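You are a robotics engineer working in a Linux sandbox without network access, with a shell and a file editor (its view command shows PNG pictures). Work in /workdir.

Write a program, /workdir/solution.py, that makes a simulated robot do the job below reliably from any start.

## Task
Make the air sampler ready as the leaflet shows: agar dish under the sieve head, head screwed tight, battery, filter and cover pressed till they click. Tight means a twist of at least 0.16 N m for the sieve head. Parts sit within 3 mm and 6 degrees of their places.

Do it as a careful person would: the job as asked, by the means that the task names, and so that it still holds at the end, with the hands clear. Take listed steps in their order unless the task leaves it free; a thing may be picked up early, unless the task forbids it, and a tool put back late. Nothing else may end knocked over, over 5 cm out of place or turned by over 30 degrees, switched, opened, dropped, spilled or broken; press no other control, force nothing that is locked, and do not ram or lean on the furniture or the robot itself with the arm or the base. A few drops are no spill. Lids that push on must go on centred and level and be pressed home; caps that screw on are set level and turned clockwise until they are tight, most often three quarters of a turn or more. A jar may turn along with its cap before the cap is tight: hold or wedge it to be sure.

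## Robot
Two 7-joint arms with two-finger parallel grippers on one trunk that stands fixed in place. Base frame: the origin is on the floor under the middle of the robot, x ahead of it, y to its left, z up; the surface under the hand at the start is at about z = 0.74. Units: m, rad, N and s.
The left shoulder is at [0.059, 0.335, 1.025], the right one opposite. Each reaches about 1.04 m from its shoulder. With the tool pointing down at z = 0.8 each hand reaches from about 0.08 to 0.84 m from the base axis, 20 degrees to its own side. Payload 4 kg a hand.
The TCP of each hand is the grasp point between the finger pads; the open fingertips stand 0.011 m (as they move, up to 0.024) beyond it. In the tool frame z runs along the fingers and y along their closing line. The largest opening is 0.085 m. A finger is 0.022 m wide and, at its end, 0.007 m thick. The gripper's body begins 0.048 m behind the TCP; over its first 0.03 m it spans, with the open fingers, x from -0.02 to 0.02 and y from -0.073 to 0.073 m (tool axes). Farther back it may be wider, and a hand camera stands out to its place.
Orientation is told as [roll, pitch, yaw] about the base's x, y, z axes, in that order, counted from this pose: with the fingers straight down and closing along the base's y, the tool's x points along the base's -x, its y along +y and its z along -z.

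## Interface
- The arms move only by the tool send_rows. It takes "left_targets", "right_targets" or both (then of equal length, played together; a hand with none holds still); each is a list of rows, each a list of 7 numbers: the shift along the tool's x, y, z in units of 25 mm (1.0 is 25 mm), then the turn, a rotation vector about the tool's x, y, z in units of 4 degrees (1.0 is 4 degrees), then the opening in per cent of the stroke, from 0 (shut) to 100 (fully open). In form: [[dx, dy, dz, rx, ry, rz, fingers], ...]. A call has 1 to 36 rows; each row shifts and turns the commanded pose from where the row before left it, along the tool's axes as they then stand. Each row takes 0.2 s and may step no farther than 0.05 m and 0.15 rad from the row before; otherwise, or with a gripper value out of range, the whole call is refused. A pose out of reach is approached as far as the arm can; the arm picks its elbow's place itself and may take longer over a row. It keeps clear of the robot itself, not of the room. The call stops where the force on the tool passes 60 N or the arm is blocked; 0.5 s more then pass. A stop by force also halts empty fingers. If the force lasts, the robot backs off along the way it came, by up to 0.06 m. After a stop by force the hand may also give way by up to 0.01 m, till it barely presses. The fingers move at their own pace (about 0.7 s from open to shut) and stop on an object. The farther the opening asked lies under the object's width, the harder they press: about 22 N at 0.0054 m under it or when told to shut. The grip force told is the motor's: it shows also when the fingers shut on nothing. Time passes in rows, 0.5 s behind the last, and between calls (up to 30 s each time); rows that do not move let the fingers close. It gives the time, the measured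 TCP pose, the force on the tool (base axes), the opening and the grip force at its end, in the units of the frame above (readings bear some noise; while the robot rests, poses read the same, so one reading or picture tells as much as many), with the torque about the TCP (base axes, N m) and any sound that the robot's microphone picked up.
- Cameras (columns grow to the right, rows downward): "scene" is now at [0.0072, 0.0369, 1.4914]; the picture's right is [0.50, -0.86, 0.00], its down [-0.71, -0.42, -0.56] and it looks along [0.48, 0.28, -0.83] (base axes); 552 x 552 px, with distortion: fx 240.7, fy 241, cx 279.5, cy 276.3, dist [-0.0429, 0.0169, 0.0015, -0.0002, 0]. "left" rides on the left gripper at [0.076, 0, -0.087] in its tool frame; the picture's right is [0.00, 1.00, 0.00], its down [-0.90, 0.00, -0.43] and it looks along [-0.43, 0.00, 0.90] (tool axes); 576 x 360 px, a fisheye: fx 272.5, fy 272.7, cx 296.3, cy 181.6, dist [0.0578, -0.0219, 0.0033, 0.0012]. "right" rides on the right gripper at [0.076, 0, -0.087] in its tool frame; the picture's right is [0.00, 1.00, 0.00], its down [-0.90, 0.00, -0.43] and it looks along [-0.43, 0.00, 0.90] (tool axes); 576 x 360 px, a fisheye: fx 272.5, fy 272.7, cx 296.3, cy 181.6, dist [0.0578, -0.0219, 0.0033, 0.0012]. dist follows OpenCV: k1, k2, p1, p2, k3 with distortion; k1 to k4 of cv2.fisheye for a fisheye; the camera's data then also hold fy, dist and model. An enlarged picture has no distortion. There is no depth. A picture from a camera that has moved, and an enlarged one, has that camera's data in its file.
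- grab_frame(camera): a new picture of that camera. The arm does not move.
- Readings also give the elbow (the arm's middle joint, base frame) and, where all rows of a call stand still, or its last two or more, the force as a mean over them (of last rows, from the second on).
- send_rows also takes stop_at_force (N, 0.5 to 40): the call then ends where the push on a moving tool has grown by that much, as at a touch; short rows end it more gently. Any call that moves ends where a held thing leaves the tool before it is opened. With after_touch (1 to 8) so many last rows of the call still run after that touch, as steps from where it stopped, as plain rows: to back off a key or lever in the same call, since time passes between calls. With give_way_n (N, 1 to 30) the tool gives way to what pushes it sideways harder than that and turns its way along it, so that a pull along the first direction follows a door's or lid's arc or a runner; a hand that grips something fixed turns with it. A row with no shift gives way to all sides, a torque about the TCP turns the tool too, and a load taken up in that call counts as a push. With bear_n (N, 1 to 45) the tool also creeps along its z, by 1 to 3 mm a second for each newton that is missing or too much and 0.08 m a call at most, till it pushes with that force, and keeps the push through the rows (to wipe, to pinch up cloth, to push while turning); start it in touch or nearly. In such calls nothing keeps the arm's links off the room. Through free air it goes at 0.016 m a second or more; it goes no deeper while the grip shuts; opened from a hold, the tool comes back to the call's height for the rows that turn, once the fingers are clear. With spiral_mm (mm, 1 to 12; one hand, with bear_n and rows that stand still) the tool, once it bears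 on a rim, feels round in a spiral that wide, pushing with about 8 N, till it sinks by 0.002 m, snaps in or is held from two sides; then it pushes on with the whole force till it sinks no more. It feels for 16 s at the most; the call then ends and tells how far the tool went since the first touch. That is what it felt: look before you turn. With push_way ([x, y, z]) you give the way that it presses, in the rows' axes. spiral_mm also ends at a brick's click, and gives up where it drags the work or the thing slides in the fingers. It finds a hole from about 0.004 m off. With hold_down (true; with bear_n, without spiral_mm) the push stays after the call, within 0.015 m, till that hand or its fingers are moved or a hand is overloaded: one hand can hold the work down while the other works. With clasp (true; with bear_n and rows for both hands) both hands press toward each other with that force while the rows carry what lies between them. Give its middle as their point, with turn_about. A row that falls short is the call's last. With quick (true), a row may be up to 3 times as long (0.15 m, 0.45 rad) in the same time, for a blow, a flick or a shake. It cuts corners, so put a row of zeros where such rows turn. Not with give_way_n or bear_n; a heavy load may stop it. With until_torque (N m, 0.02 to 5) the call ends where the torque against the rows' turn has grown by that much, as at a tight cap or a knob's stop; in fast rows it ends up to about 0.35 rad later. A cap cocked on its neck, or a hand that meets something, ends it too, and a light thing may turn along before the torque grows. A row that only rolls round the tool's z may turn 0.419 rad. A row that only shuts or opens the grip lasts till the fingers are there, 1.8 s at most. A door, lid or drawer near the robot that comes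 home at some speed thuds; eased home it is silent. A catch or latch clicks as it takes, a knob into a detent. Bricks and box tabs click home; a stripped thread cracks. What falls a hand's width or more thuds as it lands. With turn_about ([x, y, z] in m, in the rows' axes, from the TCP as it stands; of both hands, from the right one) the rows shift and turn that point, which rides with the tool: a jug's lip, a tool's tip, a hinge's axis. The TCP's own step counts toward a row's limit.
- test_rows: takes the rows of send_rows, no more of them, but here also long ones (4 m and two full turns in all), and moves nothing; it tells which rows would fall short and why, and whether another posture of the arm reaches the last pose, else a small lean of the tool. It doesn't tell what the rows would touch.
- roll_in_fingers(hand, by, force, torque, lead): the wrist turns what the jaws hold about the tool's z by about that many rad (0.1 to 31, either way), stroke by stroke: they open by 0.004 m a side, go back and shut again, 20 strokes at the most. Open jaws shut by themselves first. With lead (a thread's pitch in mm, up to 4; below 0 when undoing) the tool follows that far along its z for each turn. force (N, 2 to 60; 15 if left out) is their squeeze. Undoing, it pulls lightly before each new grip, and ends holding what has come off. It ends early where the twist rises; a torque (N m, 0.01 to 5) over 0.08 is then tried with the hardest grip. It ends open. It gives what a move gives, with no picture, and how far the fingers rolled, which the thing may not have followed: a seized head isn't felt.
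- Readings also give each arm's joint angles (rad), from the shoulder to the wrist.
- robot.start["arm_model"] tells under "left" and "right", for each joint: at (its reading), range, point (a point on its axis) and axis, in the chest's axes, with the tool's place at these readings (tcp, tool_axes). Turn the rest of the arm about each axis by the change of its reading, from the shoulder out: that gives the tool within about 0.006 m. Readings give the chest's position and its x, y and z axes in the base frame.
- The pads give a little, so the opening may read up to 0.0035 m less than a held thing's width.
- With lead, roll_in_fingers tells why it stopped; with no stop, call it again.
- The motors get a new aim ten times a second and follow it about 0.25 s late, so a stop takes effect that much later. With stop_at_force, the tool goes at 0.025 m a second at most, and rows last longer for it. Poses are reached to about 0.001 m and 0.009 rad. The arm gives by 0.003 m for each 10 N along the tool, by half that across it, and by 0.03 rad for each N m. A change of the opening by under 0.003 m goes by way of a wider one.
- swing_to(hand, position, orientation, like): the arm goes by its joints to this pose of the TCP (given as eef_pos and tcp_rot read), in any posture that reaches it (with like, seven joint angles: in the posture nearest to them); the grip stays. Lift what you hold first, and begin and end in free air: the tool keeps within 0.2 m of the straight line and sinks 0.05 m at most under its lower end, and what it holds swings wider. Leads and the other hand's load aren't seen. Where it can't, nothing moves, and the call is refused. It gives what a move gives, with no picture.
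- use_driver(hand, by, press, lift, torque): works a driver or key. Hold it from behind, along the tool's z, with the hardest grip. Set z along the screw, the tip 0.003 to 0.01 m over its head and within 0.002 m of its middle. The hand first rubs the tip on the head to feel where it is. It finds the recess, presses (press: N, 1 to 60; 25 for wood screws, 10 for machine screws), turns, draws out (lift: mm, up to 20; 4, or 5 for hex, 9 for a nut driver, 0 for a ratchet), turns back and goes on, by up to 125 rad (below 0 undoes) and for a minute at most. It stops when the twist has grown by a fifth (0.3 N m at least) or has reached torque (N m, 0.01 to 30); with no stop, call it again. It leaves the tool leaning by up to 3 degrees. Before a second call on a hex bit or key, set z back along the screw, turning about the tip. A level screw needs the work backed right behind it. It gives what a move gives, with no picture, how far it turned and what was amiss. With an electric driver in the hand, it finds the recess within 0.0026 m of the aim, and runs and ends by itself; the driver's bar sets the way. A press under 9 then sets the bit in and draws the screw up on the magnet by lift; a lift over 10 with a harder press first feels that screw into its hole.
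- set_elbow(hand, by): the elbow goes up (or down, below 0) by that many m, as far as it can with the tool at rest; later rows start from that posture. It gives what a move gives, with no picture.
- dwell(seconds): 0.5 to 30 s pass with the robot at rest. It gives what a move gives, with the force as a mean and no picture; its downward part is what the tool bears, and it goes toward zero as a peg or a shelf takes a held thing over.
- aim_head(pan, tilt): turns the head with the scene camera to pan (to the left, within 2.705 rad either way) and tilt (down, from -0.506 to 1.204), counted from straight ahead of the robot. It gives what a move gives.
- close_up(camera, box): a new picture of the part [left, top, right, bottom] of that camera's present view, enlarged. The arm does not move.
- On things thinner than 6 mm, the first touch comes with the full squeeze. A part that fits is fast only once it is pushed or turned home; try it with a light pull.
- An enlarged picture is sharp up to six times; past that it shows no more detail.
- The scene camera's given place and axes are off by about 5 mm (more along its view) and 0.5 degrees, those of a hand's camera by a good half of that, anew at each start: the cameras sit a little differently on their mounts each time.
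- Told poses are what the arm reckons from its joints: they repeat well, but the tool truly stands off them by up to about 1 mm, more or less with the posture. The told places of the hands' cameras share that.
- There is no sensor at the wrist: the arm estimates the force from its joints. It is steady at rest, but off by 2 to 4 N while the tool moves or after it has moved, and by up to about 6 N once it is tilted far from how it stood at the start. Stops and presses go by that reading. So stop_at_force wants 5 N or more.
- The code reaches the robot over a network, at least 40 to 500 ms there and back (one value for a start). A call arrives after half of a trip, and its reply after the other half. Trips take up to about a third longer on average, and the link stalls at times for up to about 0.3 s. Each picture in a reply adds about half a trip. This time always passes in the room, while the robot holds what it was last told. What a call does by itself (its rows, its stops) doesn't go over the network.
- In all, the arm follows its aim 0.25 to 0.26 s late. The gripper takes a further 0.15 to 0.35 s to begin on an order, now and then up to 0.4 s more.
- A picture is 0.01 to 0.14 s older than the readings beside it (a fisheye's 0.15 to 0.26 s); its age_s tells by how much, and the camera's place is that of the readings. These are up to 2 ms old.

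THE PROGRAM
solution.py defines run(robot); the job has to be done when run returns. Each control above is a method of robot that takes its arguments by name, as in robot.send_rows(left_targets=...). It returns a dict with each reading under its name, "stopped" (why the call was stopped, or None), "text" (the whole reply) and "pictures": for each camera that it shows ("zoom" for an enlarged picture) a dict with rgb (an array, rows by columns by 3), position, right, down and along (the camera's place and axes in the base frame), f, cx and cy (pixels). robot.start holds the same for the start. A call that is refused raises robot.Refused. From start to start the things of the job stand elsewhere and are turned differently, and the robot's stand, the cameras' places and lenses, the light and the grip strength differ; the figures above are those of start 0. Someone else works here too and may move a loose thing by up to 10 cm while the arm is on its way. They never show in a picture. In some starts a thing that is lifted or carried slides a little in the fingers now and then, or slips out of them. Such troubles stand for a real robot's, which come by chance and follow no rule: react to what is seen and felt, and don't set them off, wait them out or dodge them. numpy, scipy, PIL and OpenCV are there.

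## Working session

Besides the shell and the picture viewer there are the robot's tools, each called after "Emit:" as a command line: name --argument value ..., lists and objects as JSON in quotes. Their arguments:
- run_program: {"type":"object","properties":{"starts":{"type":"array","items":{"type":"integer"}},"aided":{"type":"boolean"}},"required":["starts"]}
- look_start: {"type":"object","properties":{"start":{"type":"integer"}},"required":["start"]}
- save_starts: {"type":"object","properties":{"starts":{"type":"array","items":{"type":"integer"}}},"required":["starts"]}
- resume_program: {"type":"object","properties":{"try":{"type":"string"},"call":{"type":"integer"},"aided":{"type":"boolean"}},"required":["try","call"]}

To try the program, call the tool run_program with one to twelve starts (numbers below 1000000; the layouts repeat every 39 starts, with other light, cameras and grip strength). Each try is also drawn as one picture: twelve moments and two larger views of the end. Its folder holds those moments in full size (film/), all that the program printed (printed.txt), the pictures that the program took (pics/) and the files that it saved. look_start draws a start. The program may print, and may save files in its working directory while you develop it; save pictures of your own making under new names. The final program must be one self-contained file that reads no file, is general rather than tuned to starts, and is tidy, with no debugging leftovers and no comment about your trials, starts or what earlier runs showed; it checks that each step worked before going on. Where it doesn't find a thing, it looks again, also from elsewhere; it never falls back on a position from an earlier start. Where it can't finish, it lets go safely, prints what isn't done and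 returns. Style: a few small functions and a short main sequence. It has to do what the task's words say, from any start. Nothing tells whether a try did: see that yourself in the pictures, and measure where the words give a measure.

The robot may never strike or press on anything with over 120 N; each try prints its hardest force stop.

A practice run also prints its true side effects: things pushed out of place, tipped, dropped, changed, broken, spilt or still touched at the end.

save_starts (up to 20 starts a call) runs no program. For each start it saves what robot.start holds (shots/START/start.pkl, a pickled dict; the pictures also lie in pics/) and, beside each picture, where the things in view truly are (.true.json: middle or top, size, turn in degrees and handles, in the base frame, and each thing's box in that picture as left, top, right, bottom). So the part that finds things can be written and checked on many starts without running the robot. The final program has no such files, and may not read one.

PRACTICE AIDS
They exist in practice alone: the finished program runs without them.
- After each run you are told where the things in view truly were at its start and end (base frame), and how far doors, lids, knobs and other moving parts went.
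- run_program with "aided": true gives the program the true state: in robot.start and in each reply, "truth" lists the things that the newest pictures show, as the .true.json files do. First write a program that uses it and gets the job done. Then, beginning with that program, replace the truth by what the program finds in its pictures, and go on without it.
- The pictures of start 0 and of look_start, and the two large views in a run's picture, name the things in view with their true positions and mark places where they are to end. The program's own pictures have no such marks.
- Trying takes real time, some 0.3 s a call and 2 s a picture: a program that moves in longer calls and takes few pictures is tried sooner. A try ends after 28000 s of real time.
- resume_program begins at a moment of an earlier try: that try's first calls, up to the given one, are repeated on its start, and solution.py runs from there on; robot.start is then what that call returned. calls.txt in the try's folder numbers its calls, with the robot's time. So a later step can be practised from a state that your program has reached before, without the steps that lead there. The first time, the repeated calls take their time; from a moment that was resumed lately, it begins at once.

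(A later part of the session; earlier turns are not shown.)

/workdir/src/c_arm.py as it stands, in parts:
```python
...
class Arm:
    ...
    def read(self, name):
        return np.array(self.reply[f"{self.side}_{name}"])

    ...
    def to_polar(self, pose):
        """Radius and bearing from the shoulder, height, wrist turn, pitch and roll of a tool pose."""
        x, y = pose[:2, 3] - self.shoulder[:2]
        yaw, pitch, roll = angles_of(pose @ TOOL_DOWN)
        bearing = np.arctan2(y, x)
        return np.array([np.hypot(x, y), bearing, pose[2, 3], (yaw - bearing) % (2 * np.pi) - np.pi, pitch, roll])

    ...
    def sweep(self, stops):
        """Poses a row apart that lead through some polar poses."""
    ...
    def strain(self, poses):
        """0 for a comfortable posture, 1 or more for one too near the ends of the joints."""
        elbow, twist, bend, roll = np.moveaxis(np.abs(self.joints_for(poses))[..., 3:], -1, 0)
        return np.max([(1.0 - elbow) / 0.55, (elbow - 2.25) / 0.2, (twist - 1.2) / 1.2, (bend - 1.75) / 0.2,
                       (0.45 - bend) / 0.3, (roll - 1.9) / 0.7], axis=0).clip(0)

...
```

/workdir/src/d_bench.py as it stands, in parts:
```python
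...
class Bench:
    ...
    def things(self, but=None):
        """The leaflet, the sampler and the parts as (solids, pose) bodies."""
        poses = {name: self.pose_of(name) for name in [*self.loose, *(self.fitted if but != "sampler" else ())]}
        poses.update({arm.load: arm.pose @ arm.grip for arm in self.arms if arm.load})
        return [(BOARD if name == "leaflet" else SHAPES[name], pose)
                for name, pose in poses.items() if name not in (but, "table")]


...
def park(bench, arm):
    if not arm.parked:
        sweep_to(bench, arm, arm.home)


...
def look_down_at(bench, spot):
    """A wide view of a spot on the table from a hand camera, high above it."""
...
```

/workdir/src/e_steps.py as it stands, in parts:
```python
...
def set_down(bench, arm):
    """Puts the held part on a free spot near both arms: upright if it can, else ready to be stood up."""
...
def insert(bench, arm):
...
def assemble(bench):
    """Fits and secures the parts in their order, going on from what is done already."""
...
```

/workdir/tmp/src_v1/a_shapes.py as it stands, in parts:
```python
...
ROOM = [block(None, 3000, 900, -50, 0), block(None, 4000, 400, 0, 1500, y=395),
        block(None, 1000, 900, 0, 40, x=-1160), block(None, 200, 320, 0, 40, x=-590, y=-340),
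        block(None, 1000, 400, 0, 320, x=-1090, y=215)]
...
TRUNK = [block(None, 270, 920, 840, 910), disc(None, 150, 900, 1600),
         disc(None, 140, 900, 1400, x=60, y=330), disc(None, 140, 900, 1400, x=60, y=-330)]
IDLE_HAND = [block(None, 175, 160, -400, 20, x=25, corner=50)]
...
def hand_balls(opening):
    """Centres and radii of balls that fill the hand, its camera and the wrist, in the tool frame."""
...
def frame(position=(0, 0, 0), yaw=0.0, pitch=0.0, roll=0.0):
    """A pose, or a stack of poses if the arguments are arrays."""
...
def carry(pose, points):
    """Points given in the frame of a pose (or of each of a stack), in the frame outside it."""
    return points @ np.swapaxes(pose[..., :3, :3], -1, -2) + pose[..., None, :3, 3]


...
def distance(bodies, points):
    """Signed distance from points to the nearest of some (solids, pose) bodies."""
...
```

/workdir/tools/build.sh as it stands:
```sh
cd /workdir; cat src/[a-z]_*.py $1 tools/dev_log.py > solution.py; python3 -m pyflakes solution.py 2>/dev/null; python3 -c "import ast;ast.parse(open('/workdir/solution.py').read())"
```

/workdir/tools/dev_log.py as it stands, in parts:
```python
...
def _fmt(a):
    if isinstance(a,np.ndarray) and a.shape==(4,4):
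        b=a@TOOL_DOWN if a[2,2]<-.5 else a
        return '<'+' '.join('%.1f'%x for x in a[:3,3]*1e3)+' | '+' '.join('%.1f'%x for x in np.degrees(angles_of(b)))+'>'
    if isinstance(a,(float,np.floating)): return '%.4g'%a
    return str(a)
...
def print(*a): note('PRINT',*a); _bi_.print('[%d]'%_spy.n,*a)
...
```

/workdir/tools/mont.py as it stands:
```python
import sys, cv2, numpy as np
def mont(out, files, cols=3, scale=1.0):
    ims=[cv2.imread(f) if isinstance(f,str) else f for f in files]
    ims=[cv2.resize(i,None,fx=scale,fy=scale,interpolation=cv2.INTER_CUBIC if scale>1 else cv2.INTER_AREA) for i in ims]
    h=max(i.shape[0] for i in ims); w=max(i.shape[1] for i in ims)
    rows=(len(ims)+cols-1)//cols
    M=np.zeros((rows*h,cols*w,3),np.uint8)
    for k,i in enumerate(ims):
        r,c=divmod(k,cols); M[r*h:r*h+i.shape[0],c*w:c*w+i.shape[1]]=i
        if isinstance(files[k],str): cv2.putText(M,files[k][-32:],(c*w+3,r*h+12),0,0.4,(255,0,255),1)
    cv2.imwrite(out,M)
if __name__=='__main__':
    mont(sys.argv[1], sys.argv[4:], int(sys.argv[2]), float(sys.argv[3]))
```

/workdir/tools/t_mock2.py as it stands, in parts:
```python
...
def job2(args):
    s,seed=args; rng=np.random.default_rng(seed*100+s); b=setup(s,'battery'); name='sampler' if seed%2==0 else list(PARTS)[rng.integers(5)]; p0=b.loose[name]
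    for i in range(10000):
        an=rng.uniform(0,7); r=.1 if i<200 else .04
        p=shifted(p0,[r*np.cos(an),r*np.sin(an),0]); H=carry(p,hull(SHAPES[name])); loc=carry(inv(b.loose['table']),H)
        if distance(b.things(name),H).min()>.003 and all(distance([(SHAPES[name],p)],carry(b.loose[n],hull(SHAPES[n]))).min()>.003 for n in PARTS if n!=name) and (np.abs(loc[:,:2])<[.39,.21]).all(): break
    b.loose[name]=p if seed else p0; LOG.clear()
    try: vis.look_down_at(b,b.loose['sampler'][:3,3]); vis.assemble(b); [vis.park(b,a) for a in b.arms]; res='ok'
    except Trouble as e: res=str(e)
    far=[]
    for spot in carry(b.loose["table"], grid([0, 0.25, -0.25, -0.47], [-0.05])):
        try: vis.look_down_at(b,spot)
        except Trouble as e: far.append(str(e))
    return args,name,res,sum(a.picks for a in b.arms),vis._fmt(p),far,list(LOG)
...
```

```bash
cd /workdir/tools; cat vis.py | head -40; cat > /workdir/tmp/q.py <<'E'
import sys; sys.path.insert(0,'/workdir/tools')
from t_mock2 import *
import t_mock
def nt(*a):
    if a[0] in('plan','travel'): print(' '.join(map(vis._fmt,a)))
vis.note=nt
r=job2((int(sys.argv[1]),int(sys.argv[2]))); print(r[:6])
E
python3 /workdir/tmp/q.py 33 0 | head -60
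```

```text
import glob, pickle, sys, json
for f in sorted(glob.glob('/workdir/src/[a-z]_*.py')): exec(compile(open(f).read(),f,'exec'))
from mont import mont
np.set_printoptions(precision=2,suppress=True,linewidth=170)
inv=np.linalg.inv
def toolpose(r,side='left'):
    ro,pi,ya=r[side+'_tcp_rot']; return frame(r[side+'_eef_pos'],ya,pi,ro)@TOOL_DOWN
def six(T): return np.r_[T[:3,3]*1e3,np.degrees(Rotation.from_matrix(T[:3,:3]).as_rotvec())]
def draw(view,bodies,scale=2,crop=True,size=None):
    im=cv2.resize(view.picture['rgb'][...,::-1],None,fx=scale,fy=scale,interpolation=cv2.INTER_CUBIC); allp=[]
    for solids,pose in bodies:
        pts,n,found,merit=match_outline(view,solids,pose,2.5); px=view.project(carry(pose,pts)); allp.append(px)
        e=((px-found)*n).sum(1)
        for p,m,k in zip(px,merit,e):
            cv2.circle(im,tuple(np.round(((p+.5)*scale-.5)*8).astype(int)),8,(0,255,0) if m>.1 and abs(k)<.6 else (0,200,255) if m>.1 else (0,0,255),-1,cv2.LINE_AA,3)
    allp=np.vstack(allp) if allp else []
    if crop and len(allp):
        lo=((allp.min(0)-12)*scale).clip(0).astype(int); hi=((allp.max(0)+12)*scale).astype(int); im=im[lo[1]:hi[1],lo[0]:hi[0]]
    if size: k=size/max(im.shape); im=cv2.resize(im,None,fx=k,fy=k,interpolation=cv2.INTER_AREA if k<1 else cv2.INTER_CUBIC)
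    return im
def load(d):
    log=pickle.load(open(f'/workdir/runs/{d}/log.pkl' if '/' not in d else d+'/log.pkl','rb'))
    for _,_,r in log:
        for p in r.get('pictures',{}).values(): p['rgb']=cv2.imdecode(p['rgb'],1)
    return log
NAMES={'air sampler':'sampler','agar dish':'dish','battery pack':'battery','exhaust filter':'filter','sieve head':'head','dust cover':'cover','leaflet':'leaflet'}
def truth_poses(tr): return {NAMES[t['name']]:frame([*t['centre'][:2],t['foot_top_z'][0]],np.radians(t['yaw'])) for t in tr if t['name'] in NAMES}
def start_truth(s): return truth_poses([t for c in('scene','left','right') for t in json.load(open(f'/workdir/shots/{s}/pics/000_{c}.true.json'))['things']])

def _fmt(a):
    if isinstance(a,np.ndarray) and a.shape==(4,4):
        b=a@TOOL_DOWN if a[2,2]<-.5 else a
        return '<'+' '.join('%.1f'%x for x in a[:3,3]*1e3)+' | '+' '.join('%.1f'%x for x in np.degrees(angles_of(b)))+'>'
    if isinstance(a,(float,np.floating)): return '%.3g'%a
    return str(a)
def note(*a): print(*map(_fmt,a))
class Fake:
    def __init__(s,start): s.start=start

TRUTH=[]
travel left 0 2.8 [ 0.26  1.5   1.   -1.5   0.    0.  ]
travel right 0 0.2 [0.26 0.34 1.   1.5  0.   0.  ]
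plan look at the table 0.2 left <649.0 296.0 980.0 | -90.0 0.0 0.0>
travel left 0 2.4 [ 0.27 -0.06  1.    1.63  0.    0.  ]
travel left 0 1.8 [ 0.59 -0.06  0.98  1.63  0.    0.  ]
plan take the battery 1.52 left <796.6 274.7 787.4 | 163.0 15.0 0.0> 0.022 0.038
travel left 0 4.12 [ 0.74 -0.08  0.91 -0.22  0.26  0.  ]
plan take the battery 1.39 left <796.6 274.7 787.4 | 163.0 15.0 0.0> 0.022 0.038
plan put the battery in 0.665 left <671.0 156.6 835.4 | -159.0 15.0 -0.0>
travel left 0 1.04 [ 0.64 -0.28  0.91  0.64  0.26 -0.  ]
plan put the battery in 0.585 left <671.0 156.6 835.4 | -159.0 15.0 -0.0>
plan put the battery in 0.585 left <671.0 156.6 835.4 | -159.0 15.0 -0.0>
plan put the battery in 0.585 left <671.0 156.6 835.4 | -159.0 15.0 -0.0>
plan take the filter 0.166 left <533.0 141.0 785.7 | -168.0 0.0 0.0> 0.032 0.048
travel left 0 0.8 [ 0.51 -0.38  0.91  0.59  0.    0.  ]
plan take the filter 0.117 left <533.0 141.0 785.7 | -168.0 0.0 0.0> 0.032 0.048
plan put the filter in 0.117 left <653.3 209.8 834.7 | 161.0 0.0 0.0>
travel left 0 0.812 [ 0.61 -0.2   0.91 -0.13  0.    0.  ]
plan put the filter in 0.0441 left <653.3 209.8 834.7 | 161.0 0.0 0.0>
plan put the filter in 0.0441 left <653.3 209.8 834.7 | 161.0 0.0 0.0>
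plan put the filter in 0.0441 left <653.3 209.8 834.7 | 161.0 0.0 0.0>
plan take the dish 1.44 left <430.0 -96.0 770.5 | 134.0 0.0 0.0> 0.038 0.054
travel left 31 3.19 [ 0.56 -0.86  0.91  0.05  0.    0.  ]
plan take the dish 1.39 left <430.0 -96.0 770.5 | 134.0 0.0 0.0> 0.038 0.054
plan put the dish in 1.14 left <629.3 272.3 830.5 | 131.0 0.0 0.0>
travel left 31 4.29 [ 0.57 -0.1   0.91 -0.75  0.    0.  ]
plan put the dish in 1.12 left <629.3 272.3 830.5 | 131.0 0.0 0.0>
plan put the dish in 1.12 left <629.3 272.3 830.5 | 131.0 0.0 0.0>
plan put the dish in 1.12 left <629.3 272.3 830.5 | 131.0 0.0 0.0>
plan take the head 0.354 left <478.0 -175.0 775.3 | 75.0 0.0 0.0> 0.054 0.07
travel left 0 inf [ 0.66 -0.88  0.91 -0.95  0.    0.  ]
plan look at the table 0.0633 left <611.2 78.5 980.0 | 120.0 0.0 0.0>
travel left 0 1.2 [ 0.61 -0.43  0.98 -0.62  0.    0.  ]
plan look at the table 0.0253 left <434.5 -98.3 980.0 | 120.0 0.0 0.0>
travel left 31 2.46 [ 0.57 -0.85  0.98 -0.19  0.    0.  ]
plan look at the table 0.432 left <697.5 267.2 980.0 | 45.0 0.0 0.0>
travel left 0 3.76 [ 0.64 -0.1   0.98 -2.26  0.    0.  ]
plan look at the table 1.49 left <784.5 354.2 923.5 | 45.0 -25.8 0.0>
travel left 0 1.17 [ 0.72  0.03  0.92 -2.39 -0.45  0.  ]
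((33, 0), 'sampler', 'the left hand has no clear way', 3, '<678.3 316.6 740.0 | 111.0 0.0 0.0>', [])
```

```bash
cd /workdir/tools; cat > /workdir/tmp/q2.py <<'E'
import sys; sys.path.insert(0,'/workdir/tools')
from t_mock2 import *
import t_mock
old=vis.sweep_to
def sw(bench,arm,goal):
    try: old(bench,arm,goal)
    except Trouble:
        print('from',vis._fmt(arm.pose),'to',vis._fmt(goal), arm.jaws)
        centres,radii=hand_balls(max(arm.jaws,arm.read('opening')))
        idle=[(IDLE_HAND,o.home) for o in bench.arms if o is not arm]
        print('idle',vis._fmt(idle[0][1]))
        route=arm.sweep([arm.to_polar(arm.pose),arm.to_polar(goal)])
        for p in [arm.pose,*route]:
            print(vis._fmt(p),arm.strain(p[None]),[round(1e3*(distance([b],carry(p,centres))-radii).min()) for b in [(ROOM,bench.loose['table']),(TRUNK,frame())]+idle+bench.things(arm.load)])
        raise
vis.sweep_to=sw
r=job2((int(sys.argv[1]),int(sys.argv[2]))); print(r[:6])
E
python3 /workdir/tmp/q2.py 33 0 | head -60;python3 /workdir/tmp/q2.py 32 1 | head -60
```

```text
from <629.3 272.3 905.0 | 131.0 0.0 0.0> to <478.0 -175.0 905.0 | 75.0 0.0 0.0> 0.085
idle <305.3 -243.8 1000.0 | -74.7 0.0 0.0>
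<629.3 272.3 905.0 | 131.0 0.0 0.0> [0.] [154, 432, 421, 91, 414, 295, 148, 104, 70, 83]
<631.0 242.0 905.0 | 127.3 0.0 0.0> [0.] [154, 431, 398, 89, 390, 273, 126, 87, 67, 80]
<631.1 211.4 905.0 | 123.5 0.0 0.0> [0.] [145, 429, 375, 91, 365, 251, 105, 77, 57, 83]
<629.6 180.5 905.0 | 119.8 0.0 0.0> [0.] [126, 426, 351, 93, 339, 230, 85, 60, 56, 94]
<626.4 149.5 905.0 | 116.1 0.0 0.0> [0.] [108, 421, 326, 91, 312, 210, 66, 55, 59, 113]
<621.4 118.4 905.0 | 112.3 0.0 0.0> [0.] [91, 415, 301, 91, 286, 191, 49, 55, 75, 137]
<614.8 87.3 905.0 | 108.6 0.0 0.0> [0.] [76, 407, 276, 93, 260, 175, 34, 62, 99, 164]
<606.4 56.4 905.0 | 104.9 0.0 0.0> [0.] [62, 398, 250, 106, 234, 158, 20, 83, 128, 193]
<596.3 25.7 905.0 | 101.1 0.0 0.0> [0.] [51, 387, 224, 126, 209, 145, 7, 111, 159, 223]
<584.5 -4.7 905.0 | 97.4 0.0 0.0> [0.04] [41, 375, 197, 147, 185, 135, -4, 142, 192, 254]
<571.0 -34.7 905.0 | 93.7 0.0 0.0> [0.09] [32, 361, 170, 173, 164, 131, -13, 174, 224, 285]
<555.7 -64.2 905.0 | 89.9 0.0 0.0> [0.15] [26, 346, 144, 201, 146, 130, -20, 208, 258, 318]
<538.8 -93.0 905.0 | 86.2 0.0 0.0> [0.22] [22, 329, 117, 232, 132, 134, -21, 242, 292, 350]
<520.1 -121.2 905.0 | 82.5 0.0 0.0> [0.28] [18, 311, 89, 263, 124, 143, -31, 276, 326, 379]
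<499.9 -148.5 905.0 | 78.7 0.0 0.0> [0.35] [14, 291, 60, 296, 122, 158, -22, 311, 354, 406]
<478.0 -175.0 905.0 | 75.0 0.0 0.0> [0.42] [13, 270, 30, 329, 123, 176, 15, 344, 383, 434]
((33, 0), 'sampler', 'the left hand has no clear way', 3, '<678.3 316.6 740.0 | 111.0 0.0 0.0>', [])
from <570.2 67.9 905.0 | 3.0 -32.0 -0.0> to <381.3 405.0 905.0 | -59.0 -32.0 0.0> 0.010000000000000002
idle <78.5 -589.3 1000.0 | 180.0 0.0 0.0>
<570.2 67.9 905.0 | 3.0 -32.0 -0.0> [0.] [8, 275, 563, 293, 139, 325, 320, 310, 299]
<569.3 80.2 905.0 | 10.8 -32.0 0.0> [0.] [7, 276, 555, 286, 134, 330, 317, 302, 291]
<568.0 92.4 905.0 | 18.7 -32.0 0.0> [0.] [8, 279, 548, 280, 131, 327, 309, 296, 285]
<566.4 104.4 905.0 | 26.5 -32.0 -0.0> [0.] [8, 286, 543, 275, 128, 321, 303, 290, 279]
<564.6 116.3 905.0 | 34.4 -32.0 0.0> [0.] [10, 295, 540, 269, 126, 315, 297, 285, 274]
<562.5 128.1 905.0 | 42.2 -32.0 0.0> [0.] [12, 304, 540, 259, 119, 310, 293, 281, 270]
<560.2 139.7 905.0 | 50.1 -32.0 0.0> [0.] [6, 312, 543, 249, 110, 306, 289, 276, 266]
<557.6 151.2 905.0 | 57.9 -32.0 -0.0> [0.] [0, 322, 550, 238, 98, 303, 286, 266, 256]
<554.8 162.5 905.0 | 65.7 -32.0 0.0> [0.] [-5, 333, 559, 227, 87, 300, 283, 256, 245]
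<551.7 173.6 905.0 | 73.6 -32.0 0.0> [0.] [-10, 340, 571, 217, 76, 298, 276, 245, 234]
<548.3 184.6 905.0 | 81.4 -32.0 0.0> [0.] [-13, 341, 586, 207, 66, 295, 266, 234, 223]
<544.8 195.4 905.0 | 89.3 -32.0 0.0> [0.] [-16, 342, 604, 197, 57, 287, 256, 223, 213]
<541.0 206.0 905.0 | 97.1 -32.0 0.0> [0.] [-21, 344, 624, 188, 46, 278, 246, 213, 203]
<536.9 216.4 905.0 | 104.9 -32.0 0.0> [0.] [-39, 347, 647, 179, 34, 269, 237, 204, 193]
<532.7 226.6 905.0 | 112.8 -32.0 0.0> [0.] [-56, 350, 671, 171, 22, 261, 227, 194, 184]
<528.2 236.7 905.0 | 120.6 -32.0 0.0> [0.] [-71, 353, 696, 164, 12, 252, 218, 186, 175]
<523.6 246.5 905.0 | 128.5 -32.0 0.0> [0.] [-85, 357, 723, 157, 4, 244, 210, 177, 167]
<518.7 256.1 905.0 | 136.3 -32.0 0.0> [0.] [-97, 358, 750, 148, -11, 237, 202, 168, 157]
<513.6 265.5 905.0 | 144.2 -32.0 0.0> [0.] [-106, 353, 777, 139, -29, 230, 194, 158, 147]
<508.4 274.7 905.0 | 152.0 -32.0 0.0> [0.] [-113, 348, 787, 132, -36, 223, 186, 148, 137]
<503.0 283.7 905.0 | 159.8 -32.0 0.0> [0.] [-117, 343, 799, 125, -30, 216, 176, 139, 127]
<497.4 292.5 905.0 | 167.7 -32.0 0.0> [0.] [-117, 338, 811, 119, -46, 209, 166, 130, 119]
<491.6 301.0 905.0 | 175.5 -32.0 0.0> [0.] [-115, 334, 823, 112, -43, 200, 157, 122, 110]
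<485.6 309.3 905.0 | -176.6 -32.0 0.0> [0.] [-109, 328, 836, 106, -40, 192, 148, 114, 103]
<479.5 317.4 905.0 | -168.8 -32.0 0.0> [0.] [-100, 320, 849, 101, -47, 184, 140, 108, 96]
<473.3 325.2 905.0 | -160.9 -32.0 0.0> [0.] [-88, 313, 862, 97, -52, 176, 132, 100, 89]
<466.9 332.8 905.0 | -153.1 -32.0 0.0> [0.] [-73, 306, 875, 94, -59, 169, 124, 93, 81]
<460.3 340.2 905.0 | -145.3 -32.0 0.0> [0.] [-55, 299, 883, 91, -46, 162, 117, 86, 75]
<453.7 347.4 905.0 | -137.4 -32.0 0.0> [0.] [-34, 293, 888, 86, -33, 156, 110, 80, 69]
<446.9 354.2 905.0 | -129.6 -32.0 0.0> [0.] [-11, 282, 893, 82, -17, 150, 104, 75, 64]
<440.0 360.9 905.0 | -121.7 -32.0 0.0> [0.] [14, 267, 898, 79, 2, 144, 98, 71, 60]
<433.0 367.3 905.0 | -113.9 -32.0 0.0> [0.] [41, 253, 903, 76, 22, 139, 91, 68, 57]
<425.8 373.4 905.0 | -106.1 -32.0 0.0> [0.] [69, 238, 908, 75, 40, 133, 84, 66, 55]
<418.6 379.3 905.0 | -98.2 -32.0 0.0> [0.] [98, 225, 910, 74, 50, 128, 78, 64, 55]
<411.3 385.0 905.0 | -90.4 -32.0 0.0> [0.] [117, 212, 912, 74, 62, 123, 72, 64, 55]
<403.9 390.3 905.0 | -82.5 -32.0 0.0> [0.] [130, 200, 914, 74, 74, 117, 67, 64, 55]
<396.4 395.5 905.0 | -74.7 -32.0 0.0> [0.] [139, 189, 917, 74, 87, 112, 62, 64, 55]
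<388.9 400.4 905.0 | -66.8 -32.0 0.0> [0.] [139, 179, 920, 74, 102, 106, 58, 64, 55]
<381.3 405.0 905.0 | -59.0 -32.0 0.0> [0.] [139, 166, 917, 74, 116, 101, 54, 64, 55]
((32, 1), 'cover', 'the left hand has no clear way', 5, '<581.3 68.4 740.0 | -27.0 0.0 0.0>', [])
```

```bash
cd /workdir/tools; python3 - <<'E'
s=open('t_mock2.py').read()
a=s.index("    try: vis.look_down_at"); b=s.index("    far=[]")
s=s[:a]+'''    res=[]
    for attempt in range(8):
        try:
            if attempt==0: vis.look_down_at(b,b.loose['sampler'][:3,3])
            for a in b.arms:
                if a.load: vis.set_down(b,a)
            vis.assemble(b); [vis.park(b,a) for a in b.arms]; res.append('ok'); break
        except Trouble as e: res.append(str(e))
    res='; '.join(res)
'''+s[b:]
open('t_mock2.py','w').write(s)
E
for a in "33 0" "33 1" "33 2" "32 1"; do python3 /workdir/tmp/q.py $a | tail -1; done;  python3 /workdir/tmp/q.py 33 0 | tail -n +29 | head -40
```

```text
((33, 0), 'sampler', 'the left hand has no clear way; ok', 5, '<678.3 316.6 740.0 | 111.0 0.0 0.0>', [])
((33, 1), 'dish', 'the left hand has no clear way; ok', 5, '<339.7 -138.9 740.0 | 34.0 0.0 0.0>', [])
((33, 2), 'sampler', 'the left hand has no clear way; ok', 5, '<699.4 307.4 740.0 | 111.0 0.0 0.0>', [])
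((32, 1), 'cover', 'the left hand has no clear way; ok', 6, '<581.3 68.4 740.0 | -27.0 0.0 0.0>', [])
plan put the dish in 1.12 left <629.3 272.3 830.5 | 131.0 0.0 0.0>
plan take the head 0.354 left <478.0 -175.0 775.3 | 75.0 0.0 0.0> 0.054 0.07
travel left 0 inf [ 0.66 -0.88  0.91 -0.95  0.    0.  ]
plan take the head 0.821 left <478.0 -175.0 775.3 | -95.0 0.0 0.0> 0.054 0.07
travel left 17 19.8 [ 0.66 -0.88  0.91  2.36  0.    0.  ]
plan take the head 0.715 left <478.0 -175.0 775.3 | -95.0 0.0 0.0> 0.054 0.07
plan put the head in 0.0713 left <629.3 272.3 836.3 | -99.0 0.0 0.0>
travel left 5 14.6 [ 0.57 -0.1   0.91  1.51  0.    0.  ]
plan put the head in 0.0449 left <629.3 272.3 836.3 | -99.0 0.0 0.0>
plan put the head in 0.0449 left <629.3 272.3 836.3 | -99.0 0.0 0.0>
plan put the head in 0.0449 left <629.3 272.3 836.3 | -99.0 0.0 0.0>
plan turn the head 1.38 left <629.3 272.3 836.3 | 171.0 0.0 0.0> <0.0 0.0 35.3 | 60.0 0.0 0.0> 2.09
travel left 0 2.2 [ 0.57 -0.1   0.91 -0.06  0.    0.  ]
plan turn the head 1.27 left <629.3 272.3 836.3 | 171.0 0.0 0.0> <0.0 0.0 35.3 | 60.0 0.0 0.0> 2.09
plan take the cover 0.821 left <484.0 -31.0 777.6 | 179.0 0.0 0.0> 0.018 0.034
travel left 0 1.8 [ 0.56 -0.71  0.91  0.69  0.    0.  ]
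plan take the cover 0.802 left <484.0 -31.0 777.6 | 179.0 0.0 0.0> 0.018 0.034
plan put the cover in 0.786 left <629.3 272.3 854.6 | -179.0 0.0 0.0>
travel left 0 1.86 [ 0.57 -0.1   0.91  0.12  0.    0.  ]
plan put the cover in 0.767 left <629.3 272.3 854.6 | -179.0 0.0 0.0>
plan put the cover in 0.767 left <629.3 272.3 854.6 | -179.0 0.0 0.0>
plan put the cover in 0.767 left <629.3 272.3 854.6 | -179.0 0.0 0.0>
travel left 0 5.47 [ 0.26  1.5   1.   -1.5   0.    0.  ]
plan look at the table 0.175 left <638.7 180.9 980.0 | -150.0 0.0 0.0>
travel left 0 2.6 [ 0.27 -0.25  1.    0.78  0.    0.  ]
travel left 0 1.8 [ 0.6  -0.25  0.98  0.78  0.    0.  ]
plan look at the table 1.29e-09 left <461.9 4.1 980.0 | -150.0 0.0 0.0>
travel left 0 1.4 [ 0.52 -0.68  0.98  1.21  0.    0.  ]
plan look at the table 0.434 left <697.5 373.2 980.0 | -45.0 0.0 0.0>
travel left 0 3.22 [0.64 0.07 0.98 2.29 0.   0.  ]
plan look at the table 1.53 left <757.2 561.7 923.5 | -30.0 -25.8 0.0>
travel left 0 2.32 [ 0.73  0.32  0.92  2.3  -0.45  0.  ]
((33, 0), 'sampler', 'the left hand has no clear way; ok', 5, '<678.3 316.6 740.0 | 111.0 0.0 0.0>', [])
```

```bash
cd /workdir; sh tools/build.sh tmp/lim.py; cat tools/dev_log.py; cat tmp/res.py; ls runs | tail -5; df -h /workdir | tail -1
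```

```text
import pickle as _pk, time as _time
np.set_printoptions(precision=2,suppress=True,linewidth=200)
_NAMES={'air sampler':'sampler','agar dish':'dish','battery pack':'battery','exhaust filter':'filter','sieve head':'head','dust cover':'cover','leaflet':'leaflet'}
_spy=None
_LIMIT=globals().get('_LIMIT',260)
def _fmt(a):
    if isinstance(a,np.ndarray) and a.shape==(4,4):
        b=a@TOOL_DOWN if a[2,2]<-.5 else a
        return '<'+' '.join('%.1f'%x for x in a[:3,3]*1e3)+' | '+' '.join('%.1f'%x for x in np.degrees(angles_of(b)))+'>'
    if isinstance(a,(float,np.floating)): return '%.4g'%a
    return str(a)
import builtins as _bi_
def note(*a): _bi_.print('[%d %.0f]'%((_spy.n,_spy.last['time']) if _spy else (0,0)),*map(_fmt,a),file=open('notes.txt','a'))
def print(*a): note('PRINT',*a); _bi_.print('[%d]'%_spy.n,*a)
def miss(name,pose):
    if pose is None or name=='leaflet': return ''
    for t in _spy.log[-1][2].get('truth',[]):
        if _NAMES.get(t['name'])==name:
            h={'sampler':.0325}.get(name,max(s.high for s in SHAPES[name])/2)
            return 'MISS '+str(((pose[:3,3]+h*pose[:3,2]-t['centre'])*1e3).round(1))+' tilt %s'%t['tilt']
    return ''
class _Spy:
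    def __init__(s,robot): s._r=robot; s.start=robot.start; s.Refused=robot.Refused; s.log=[('start',{},s._slim(robot.start))]; s.n=0; s.truth={}; s.last=robot.start
    def _slim(s,r): return {k:v for k,v in r.items() if k!='text'}
    def __getattr__(s,name):
        f=getattr(s._r,name)
        def call(**k):
            s.n+=1
            if s.n>_LIMIT: raise SystemError('dev call limit')
            try: r=f(**k)
            except Exception as e:
                s.log.append((name,k,{'refused':str(e)})); raise
            s.log.append((name,k,s._slim(r)))
            if 'time' in r: s.last=r
            if r.get('stopped') or r.get('heard'): note('   ..',name,{a:b for a,b in k.items() if 'targets' not in a},str(r.get('stopped'))[:110],r.get('heard'),r.get('left_force'),r.get('right_force'))
            return r
        return call
    def save(s):
        for _,_,r in s.log:
            r['pictures']={c:dict(p,rgb=cv2.imencode('.png',p['rgb'])[1]) for c,p in r.get('pictures',{}).items()}
        _pk.dump(s.log,open('log.pkl','wb'))
_bench=None
_binit=Bench.__init__
def _bi(self,robot):
    global _bench
    _bench=self; _binit(self,robot)
Bench.__init__=_bi
_vinit=View.__init__
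def _vi(self,picture,*a,**k):
    _vinit(self,picture,*a,**k)
    if _spy and _bench and _spy.log[-1][0]=='close_up':
        _spy.log[-1][2]['state']=dict(loose=dict(_bench.loose),fitted={k:v.copy() for k,v in _bench.fitted.items()},clicked=set(_bench.secured),arms=[dict(mount=x.mount,load=x.load,grip=x.grip,home=x.home,jaws=x.jaws,reply={k:v for k,v in x.reply.items() if k.startswith(x.side)}) for x in _bench.arms])
View.__init__=_vi
_run=run
def run(robot):
    global _spy
    if 'left' not in robot.start.get('pictures',{}):
        robot.start['pictures']={c:robot.grab_frame(camera=c)['pictures'][c] for c in ('left','right')}
    _spy=_Spy(robot); t0=_time.process_time()
    try: _run(_spy)
    except SystemError as e: print(e)
    finally: note('cpu',_time.process_time()-t0); _spy.save()

_LIMIT=420
_gr=get_ready
_survey=survey
def get_ready(bench):
    truth=bench.robot.grab_frame(camera='scene').get('truth',[])+bench.robot.start.get('truth',[])
    _gr(bench)
    for t in truth:
        n=_NAMES.get(t['name'])
        if n in PARTS and t['centre'][2]>.8:
            bench.fitted[n]=frame((PARTS[n].x,0,TIGHT_SEAT if n=='head' else PARTS[n].seat)); bench.secured.add(n); bench.loose.pop(n,None)
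034_start34
034_start40
034_start73
034_start84
035_start112
/dev/vda        252G  7.4G   74G  10% /
```

Emit:
run_program --starts '[112,111,102,189,190,180,188,169]' --aided true

```text
start 112: the program ran to its end; ended at 330 s after 172 calls; force stops 0; side effects: none; picture: runs/036_start112/film.png
truly, at the start (base frame, m): air sampler middle [0.552, -0.02, 0.772], turned -127.0 degrees; agar dish middle [0.402, 0.033, 0.747], turned 72.0 degrees; battery pack middle [0.691, 0.225, 0.765], turned 135.0 degrees; exhaust filter middle [0.593, 0.142, 0.764], turned 58.0 degrees; sieve head middle [0.44, -0.158, 0.756], turned 78.0 degrees; dust cover middle [0.322, -0.111, 0.753], turned -154.0 degrees; leaflet middle [0.758, -0.033, 0.887], turned -136.0 degrees
truly, at the end (base frame, m): air sampler middle [0.552, -0.02, 0.772], turned -127.0 degrees; agar dish middle [0.519, -0.064, 0.807], turned 75.0 degrees; battery pack middle [0.593, 0.035, 0.814], turned 53.0 degrees; exhaust filter middle [0.559, -0.01, 0.814], turned 61.0 degrees; sieve head middle [0.519, -0.064, 0.808], turned 94.0 degrees; dust cover middle [0.519, -0.064, 0.831], turned -156.0 degrees
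[172] The air sampler is ready.

start 111: the program ran to its end; ended at 358 s after 174 calls; force stops 0; side effects: none; picture: runs/036_start111/film.png
truly, at the start (base frame, m): air sampler middle [0.649, 0.221, 0.772], turned 111.0 degrees; agar dish middle [0.43, -0.096, 0.747], turned 34.0 degrees; battery pack middle [0.799, 0.274, 0.765], turned 73.0 degrees; exhaust filter middle [0.533, 0.141, 0.764], turned -88.0 degrees; sieve head middle [0.478, -0.175, 0.756], turned 55.0 degrees; dust cover middle [0.484, -0.031, 0.753], turned 149.0 degrees; leaflet middle [0.704, -0.006, 0.887], turned -137.0 degrees
truly, at the end (base frame, m): air sampler middle [0.649, 0.221, 0.772], turned 111.0 degrees; agar dish middle [0.63, 0.273, 0.807], turned 34.0 degrees; battery pack middle [0.673, 0.158, 0.814], turned 111.0 degrees; exhaust filter middle [0.653, 0.21, 0.814], turned -68.0 degrees; sieve head middle [0.63, 0.273, 0.808], turned 56.0 degrees; dust cover middle [0.63, 0.273, 0.831], turned 153.0 degrees
[73] Trouble: the left hand has no clear way
[77] Trouble: the left hand has no clear way
[174] The air sampler is ready.

start 102: the program ran to its end; ended at 320 s after 163 calls; force stops 0; side effects: none; picture: runs/036_start102/film.png
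truly, at the start (base frame, m): air sampler middle [0.576, 0.204, 0.772], turned 122.0 degrees; agar dish middle [0.36, -0.024, 0.747], turned -11.0 degrees; battery pack middle [0.69, 0.274, 0.765], turned 149.0 degrees; exhaust filter middle [0.729, 0.207, 0.764], turned 20.0 degrees; sieve head middle [0.498, 0.04, 0.756], turned -116.0 degrees; dust cover middle [0.434, 0.107, 0.753], turned 22.0 degrees; leaflet middle [0.724, -0.003, 0.887], turned -135.0 degrees
truly, at the end (base frame, m): air sampler middle [0.576, 0.204, 0.772], turned 122.0 degrees; agar dish middle [0.547, 0.251, 0.807], turned -9.0 degrees; battery pack middle [0.612, 0.146, 0.813], turned 122.0 degrees; exhaust filter middle [0.583, 0.194, 0.814], turned 17.0 degrees; sieve head middle [0.548, 0.251, 0.808], turned -113.0 degrees; dust cover middle [0.548, 0.251, 0.831], turned 25.0 degrees
[163] The air sampler is ready.

start 189: the program ran to its end; ended at 342 s after 164 calls; force stops 0; side effects: none; picture: runs/036_start189/film.png
truly, at the start (base frame, m): air sampler middle [0.649, 0.221, 0.772], turned 111.0 degrees; agar dish middle [0.43, -0.096, 0.747], turned 34.0 degrees; battery pack middle [0.799, 0.274, 0.765], turned 73.0 degrees; exhaust filter middle [0.533, 0.141, 0.764], turned -88.0 degrees; sieve head middle [0.478, -0.175, 0.756], turned 55.0 degrees; dust cover middle [0.484, -0.031, 0.753], turned 149.0 degrees; leaflet middle [0.704, -0.006, 0.887], turned -137.0 degrees
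truly, at the end (base frame, m): air sampler middle [0.649, 0.222, 0.772], turned 111.0 degrees; agar dish middle [0.63, 0.273, 0.807], turned 33.0 degrees; battery pack middle [0.673, 0.158, 0.814], turned 111.0 degrees; exhaust filter middle [0.653, 0.21, 0.814], turned -120.0 degrees; sieve head middle [0.63, 0.273, 0.808], turned 57.0 degrees; dust cover middle [0.63, 0.273, 0.831], turned 148.0 degrees
[164] The air sampler is ready.

start 190: the program ran to its end; ended at 479 s after 197 calls; force stops 0; side effects: none; picture: runs/036_start190/film.png
truly, at the start (base frame, m): air sampler middle [0.552, -0.02, 0.772], turned -127.0 degrees; agar dish middle [0.402, 0.033, 0.747], turned 72.0 degrees; battery pack middle [0.691, 0.225, 0.765], turned 135.0 degrees; exhaust filter middle [0.593, 0.141, 0.764], turned 58.0 degrees; sieve head middle [0.44, -0.158, 0.756], turned 78.0 degrees; dust cover middle [0.322, -0.112, 0.753], turned -154.0 degrees; leaflet middle [0.758, -0.033, 0.887], turned -136.0 degrees
truly, at the end (base frame, m): air sampler middle [0.552, -0.02, 0.772], turned -127.0 degrees; agar dish middle [0.519, -0.064, 0.807], turned 75.0 degrees; battery pack middle [0.592, 0.035, 0.814], turned -127.0 degrees; exhaust filter middle [0.559, -0.01, 0.814], turned 27.0 degrees; sieve head middle [0.519, -0.064, 0.808], turned 101.0 degrees; dust cover middle [0.519, -0.064, 0.831], turned -152.0 degrees
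[29] Trouble: stopped in row 5 (left hand): the held thing left the tool; the commanded pose is now the measured one
[197] The air sampler is ready.

start 180: the program ran to its end; ended at 315 s after 163 calls; force stops 0; side effects: none; picture: runs/036_start180/film.png
truly, at the start (base frame, m): air sampler middle [0.576, 0.204, 0.772], turned 122.0 degrees; agar dish middle [0.36, -0.024, 0.747], turned -11.0 degrees; battery pack middle [0.69, 0.274, 0.765], turned 149.0 degrees; exhaust filter middle [0.729, 0.207, 0.764], turned 20.0 degrees; sieve head middle [0.498, 0.04, 0.756], turned -116.0 degrees; dust cover middle [0.434, 0.107, 0.753], turned 22.0 degrees; leaflet middle [0.724, -0.003, 0.887], turned -135.0 degrees
truly, at the end (base frame, m): air sampler middle [0.576, 0.204, 0.772], turned 122.0 degrees; agar dish middle [0.548, 0.251, 0.807], turned -10.0 degrees; battery pack middle [0.612, 0.146, 0.813], turned 122.0 degrees; exhaust filter middle [0.583, 0.194, 0.814], turned 21.0 degrees; sieve head middle [0.548, 0.251, 0.808], turned -115.0 degrees; dust cover middle [0.548, 0.251, 0.831], turned 20.0 degrees
[163] The air sampler is ready.

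start 188: the program ran to its end; ended at 323 s after 178 calls; force stops 0; side effects: none; picture: runs/036_start188/film.png
truly, at the start (base frame, m): air sampler middle [0.333, 0.385, 0.772], turned 11.0 degrees; agar dish middle [0.339, 0.494, 0.747], turned -94.0 degrees; battery pack middle [0.423, 0.618, 0.765], turned -74.0 degrees; exhaust filter middle [0.411, 0.52, 0.764], turned -85.0 degrees; sieve head middle [0.308, 0.23, 0.756], turned 170.0 degrees; dust cover middle [0.533, 0.156, 0.753], turned -27.0 degrees; leaflet middle [0.549, 0.488, 0.887], turned -88.0 degrees
truly, at the end (base frame, m): air sampler middle [0.333, 0.385, 0.772], turned 11.0 degrees; agar dish middle [0.388, 0.396, 0.807], turned -94.0 degrees; battery pack middle [0.267, 0.373, 0.813], turned -169.0 degrees; exhaust filter middle [0.322, 0.383, 0.814], turned -84.0 degrees; sieve head middle [0.387, 0.396, 0.808], turned 170.0 degrees; dust cover middle [0.387, 0.396, 0.831], turned 1.0 degrees; tin middle [0.128, 0.93, 0.748], turned -90.0 degrees
[178] The air sampler is ready.

start 169: the program ran to its end; ended at 396 s after 202 calls; force stops 0; side effects: none; picture: runs/036_start169/film.png
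truly, at the start (base frame, m): air sampler middle [0.694, 0.104, 0.772], turned -144.0 degrees; agar dish middle [0.354, 0.0, 0.747], turned -2.0 degrees; battery pack middle [0.606, 0.169, 0.765], turned -118.0 degrees; exhaust filter middle [0.658, 0.21, 0.764], turned -42.0 degrees; sieve head middle [0.507, 0.021, 0.756], turned -144.0 degrees; dust cover middle [0.452, -0.068, 0.753], turned -13.0 degrees; leaflet middle [0.724, -0.073, 0.887], turned -135.0 degrees
truly, at the end (base frame, m): air sampler middle [0.693, 0.104, 0.772], turned -144.0 degrees; agar dish middle [0.649, 0.072, 0.807], turned -19.0 degrees; battery pack middle [0.749, 0.143, 0.813], turned 35.0 degrees; exhaust filter middle [0.703, 0.111, 0.814], turned 60.0 degrees; sieve head middle [0.649, 0.072, 0.808], turned -149.0 degrees; dust cover middle [0.649, 0.072, 0.831], turned -14.0 degrees
[61] Trouble: the left fingers did not close on the part
[91] Trouble: stopped in row 6 (left hand): the held thing left the tool; the commanded pose is now the measured one
[178] Trouble: stopped in row 2 (left hand): the held thing left the tool; the commanded pose is now the measured one
[202] The air sampler is ready.
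```

```bash
cd /workdir/runs; grep -H "elbow raised" 036_*/notes.txt | cut -c1-220; echo; grep -nE "plan|travel|PRINT" 036_start111/notes.txt | sed -n '/take the head/,/put the head/p' | cut -c1-200; echo; grep -E "^\[(5[5-9]|6[0-9]) " 036_start169/notes.txt | cut -c1-200
```

```text
122:[73 145] plan take the head 0.8425 left <478.3 -175.0 775.5 | 70.0 -0.0 -0.0> 0.054 0.07
123:[73 145] travel left 0 inf [ 0.66 -0.88  0.91 -1.04 -0.   -0.  ]
124:[73 145] PRINT Trouble: the left hand has no clear way
125:[75 149] plan look at the table 0.03873 left <667.3 337.9 980.0 | -120.0 0.0 0.0>
126:[75 149] travel left 0 0.6 [0.61 0.01 0.98 1.03 0.   0.  ]
130:[77 150] plan take the head 1.848 left <478.3 -175.0 775.5 | 70.0 -0.0 -0.0> 0.054 0.07
131:[77 150] travel left 0 inf [ 0.66 -0.88  0.91 -1.04 -0.   -0.  ]
132:[77 150] PRINT Trouble: the left hand has no clear way
133:[79 154] plan look at the table 0.03659 left <667.6 338.0 980.0 | -120.0 0.0 0.0>
134:[79 154] travel left 0 0 [0.61 0.01 0.98 1.03 0.   0.  ]
138:[81 155] plan take the head 2.331 left <478.3 -175.0 775.5 | -100.0 -0.0 0.0> 0.054 0.07
139:[81 155] travel left 14 18.21 [ 0.66 -0.88  0.91  2.28 -0.    0.  ]
148:[84 166] plan take the head 2.184 left <477.9 -175.4 775.4 | -100.0 0.0 0.0> 0.054 0.07
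155:[89 177] plan put the head in 0.0342 left <630.5 272.7 837.4 | -99.6 0.0 -0.1>

[55 112]   local sampler 0.815 <693.7 103.9 740.4 | -144.1 0.1 0.0> MISS [-0.4 -0.2  0.9] tilt 0
[55 112]   seat filter 0.8807 <0.1 -0.7 -1.3 | -0.0 0.0 -0.6> MISS [-0.1  0.1 -1.4] tilt 0
[55 112]   seat score filter 0.8389
[55 112] plan take the dish 1.455 left <350.6 -3.3 770.6 | 180.0 0.0 -0.0> 0.038 0.054
[55 112] travel left 0 2.405 [ 0.44 -0.85  0.91  0.85  0.   -0.  ]
[57 116]   local dish 1 <353.2 0.4 740.1 | -0.2 0.0 0.0> MISS [-0.8  0.4  0.6] tilt 0
[57 116]   local head 0.9677 <506.1 21.4 740.0 | 0.1 -0.0 0.0> MISS [-0.9  0.4  0.1] tilt 0
[57 116]   local cover 0.9545 <451.7 -68.0 740.1 | -0.2 -0.0 -0.0> MISS [-0.3  0.   0.6] tilt 0
[57 116] plan take the dish 1.413 left <353.2 0.4 770.6 | 179.8 -0.0 -0.0> 0.038 0.054
[59 119]   local dish 1 <354.3 -0.2 740.1 | 0.1 0.0 0.0> MISS [-29.7 -20.2   0.7] tilt 0
[60 122] at <354.6 0.0 771.5 | -180.0 0.0 -0.1> [0.26 0.22 0.85]
[61 123] gripped 0.0304 0.1
[61 123] PRINT Trouble: the left fingers did not close on the part
[65 128] plan take the dish 1.41 left <354.3 -0.2 770.6 | -179.9 -0.0 -0.0> 0.038 0.054
[65 128] travel left 0 0 [ 0.44 -0.84  0.91  0.84 -0.   -0.  ]
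[67 130]   sighting dish 0.9426 1 <426.6 46.2 740.1 | -1.0 0.0 -0.0> MISS [ 0.6 -0.8  0.6] tilt 0
[67 130]   seat dish 0 <-0.0 0.0 0.0 | -0.0 0.0 0.0> MISS [223.   24.6  60.8] tilt 0
[67 130]   local head 0.8 <507.1 21.2 740.0 | 0.1 -0.0 0.0> MISS [0.1 0.2 0.1] tilt 0
[67 130]   local cover 0.8716 <452.6 -68.3 740.1 | -0.5 -0.0 -0.0> MISS [ 0.6 -0.3  0.6] tilt 0
[67 130] plan take the dish 1.419 left <426.6 46.2 770.6 | 179.0 -0.0 0.0> 0.038 0.054
[67 130] travel left 0 0.4 [ 0.46 -0.66  0.91  0.64 -0.    0.  ]
[69 133]   local dish 0.9744 <426.9 46.3 740.1 | -0.9 0.0 -0.0> MISS [ 0.9 -0.7  0.6] tilt 0
[69 133]   local head 0.8272 <507.2 21.1 740.0 | 0.1 -0.0 -0.0> MISS [0.2 0.1 0.1] tilt 0
[69 133]   local cover 1 <452.5 -68.3 740.2 | -0.1 -0.0 -0.0> MISS [ 0.5 -0.3  0.7] tilt 0
[69 133] plan take the dish 1.411 left <426.9 46.3 770.6 | 179.1 -0.0 0.0> 0.038 0.054
```

```bash
cd /workdir/tools; cat t_elbow.py | head -40
```

```text
import sys,os; sys.path.insert(0,'tools')
from vis import *
L=pickle.load(open('tools/layouts.pkl','rb')); out=[]; ALL=[]
for f in sorted(glob.glob('runs/*/log.pkl')):
    if f[5:8]<sys.argv[1]: continue
    s=int(f.split('start')[1].split('/')[0]); T=inv(L[s%39]['table']); log=pickle.load(open(f,'rb')); rows=[]
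    for k,(n,a,r) in enumerate(log):
        for side in ('left','right'):
            if side+'_elbow' in r and k>10:
                rows.append((carry(T,np.array([r[side+'_elbow']]))[0,1],k,side,r[side+'_elbow'],r[side+'_joint angles']))
                ALL.append((f[5:-8],s%39,k,n,side,r[side+'_elbow'],r[side+'_joint angles'],toolpose(r,side)))
    if rows: out.append((max(rows),f[5:-8],s%39))
for o in sorted(out,reverse=True)[:22]: note(o[1],o[2],*o[0])
pickle.dump(ALL,open('tmp/elbows.pkl','wb'))
```

```bash
cd /workdir; python3 tools/t_elbow.py 036
```

```text
036_start188 32 -0.0186 163 left [0.387, 0.3422, 1.289] [-0.016, 0.902, -0.735, 1.702, 0.948, 0.874, 1.363]
036_start112 34 -0.0511 145 right [0.3131, -0.194, 1.3321] [0.511, 0.752, -0.023, 1.504, 0.024, 0.883, 1.435]
036_start190 34 -0.054 149 right [0.31, -0.193, 1.3339] [0.522, 0.745, -0.007, 1.503, 0.017, 0.894, 1.449]
036_start102 24 -0.0761 27 right [0.0411, -0.3471, 1.4451] [0.496, -0.061, 0.155, 2.079, 0.009, 1.124, 1.492]
036_start180 24 -0.0807 163 right [0.038, -0.3438, 1.4449] [0.374, -0.061, 0.038, 2.077, 0.002, 1.124, 1.497]
036_start111 33 -0.0835 174 right [0.0401, -0.3429, 1.4451] [0.351, -0.056, 0.01, 2.072, 0.007, 1.129, 1.494]
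036_start189 33 -0.0857 164 right [0.0368, -0.343, 1.4449] [0.307, -0.061, -0.021, 2.077, -0.005, 1.121, 1.51]
036_start169 13 -0.143 93 right [0.0362, -0.3411, 1.445] [0.222, -0.065, 0.141, 2.08, 0.01, 1.122, 1.485]
```

View /workdir/runs/036_start190/film.png

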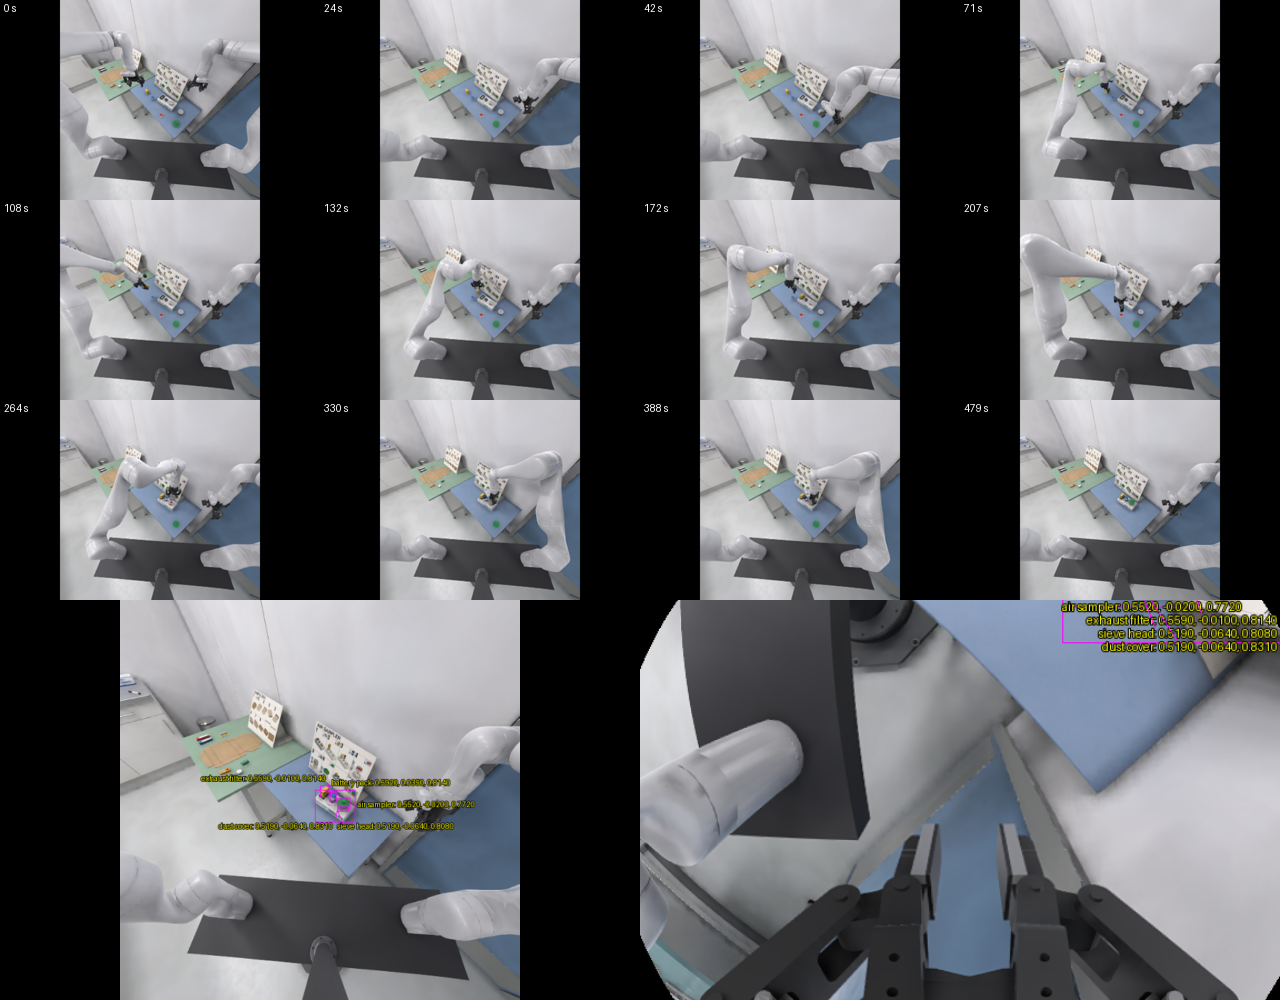

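```bash
cd /workdir; python3 tools/final.py; cp solution.py tmp/final_v2.py; rm -rf tmp/src_v2; cp -r src tmp/src_v2; grep -n "truth\|open(\|note(\|pickle" solution.py
```

```text
unused run
1371 lines; longest 118
```

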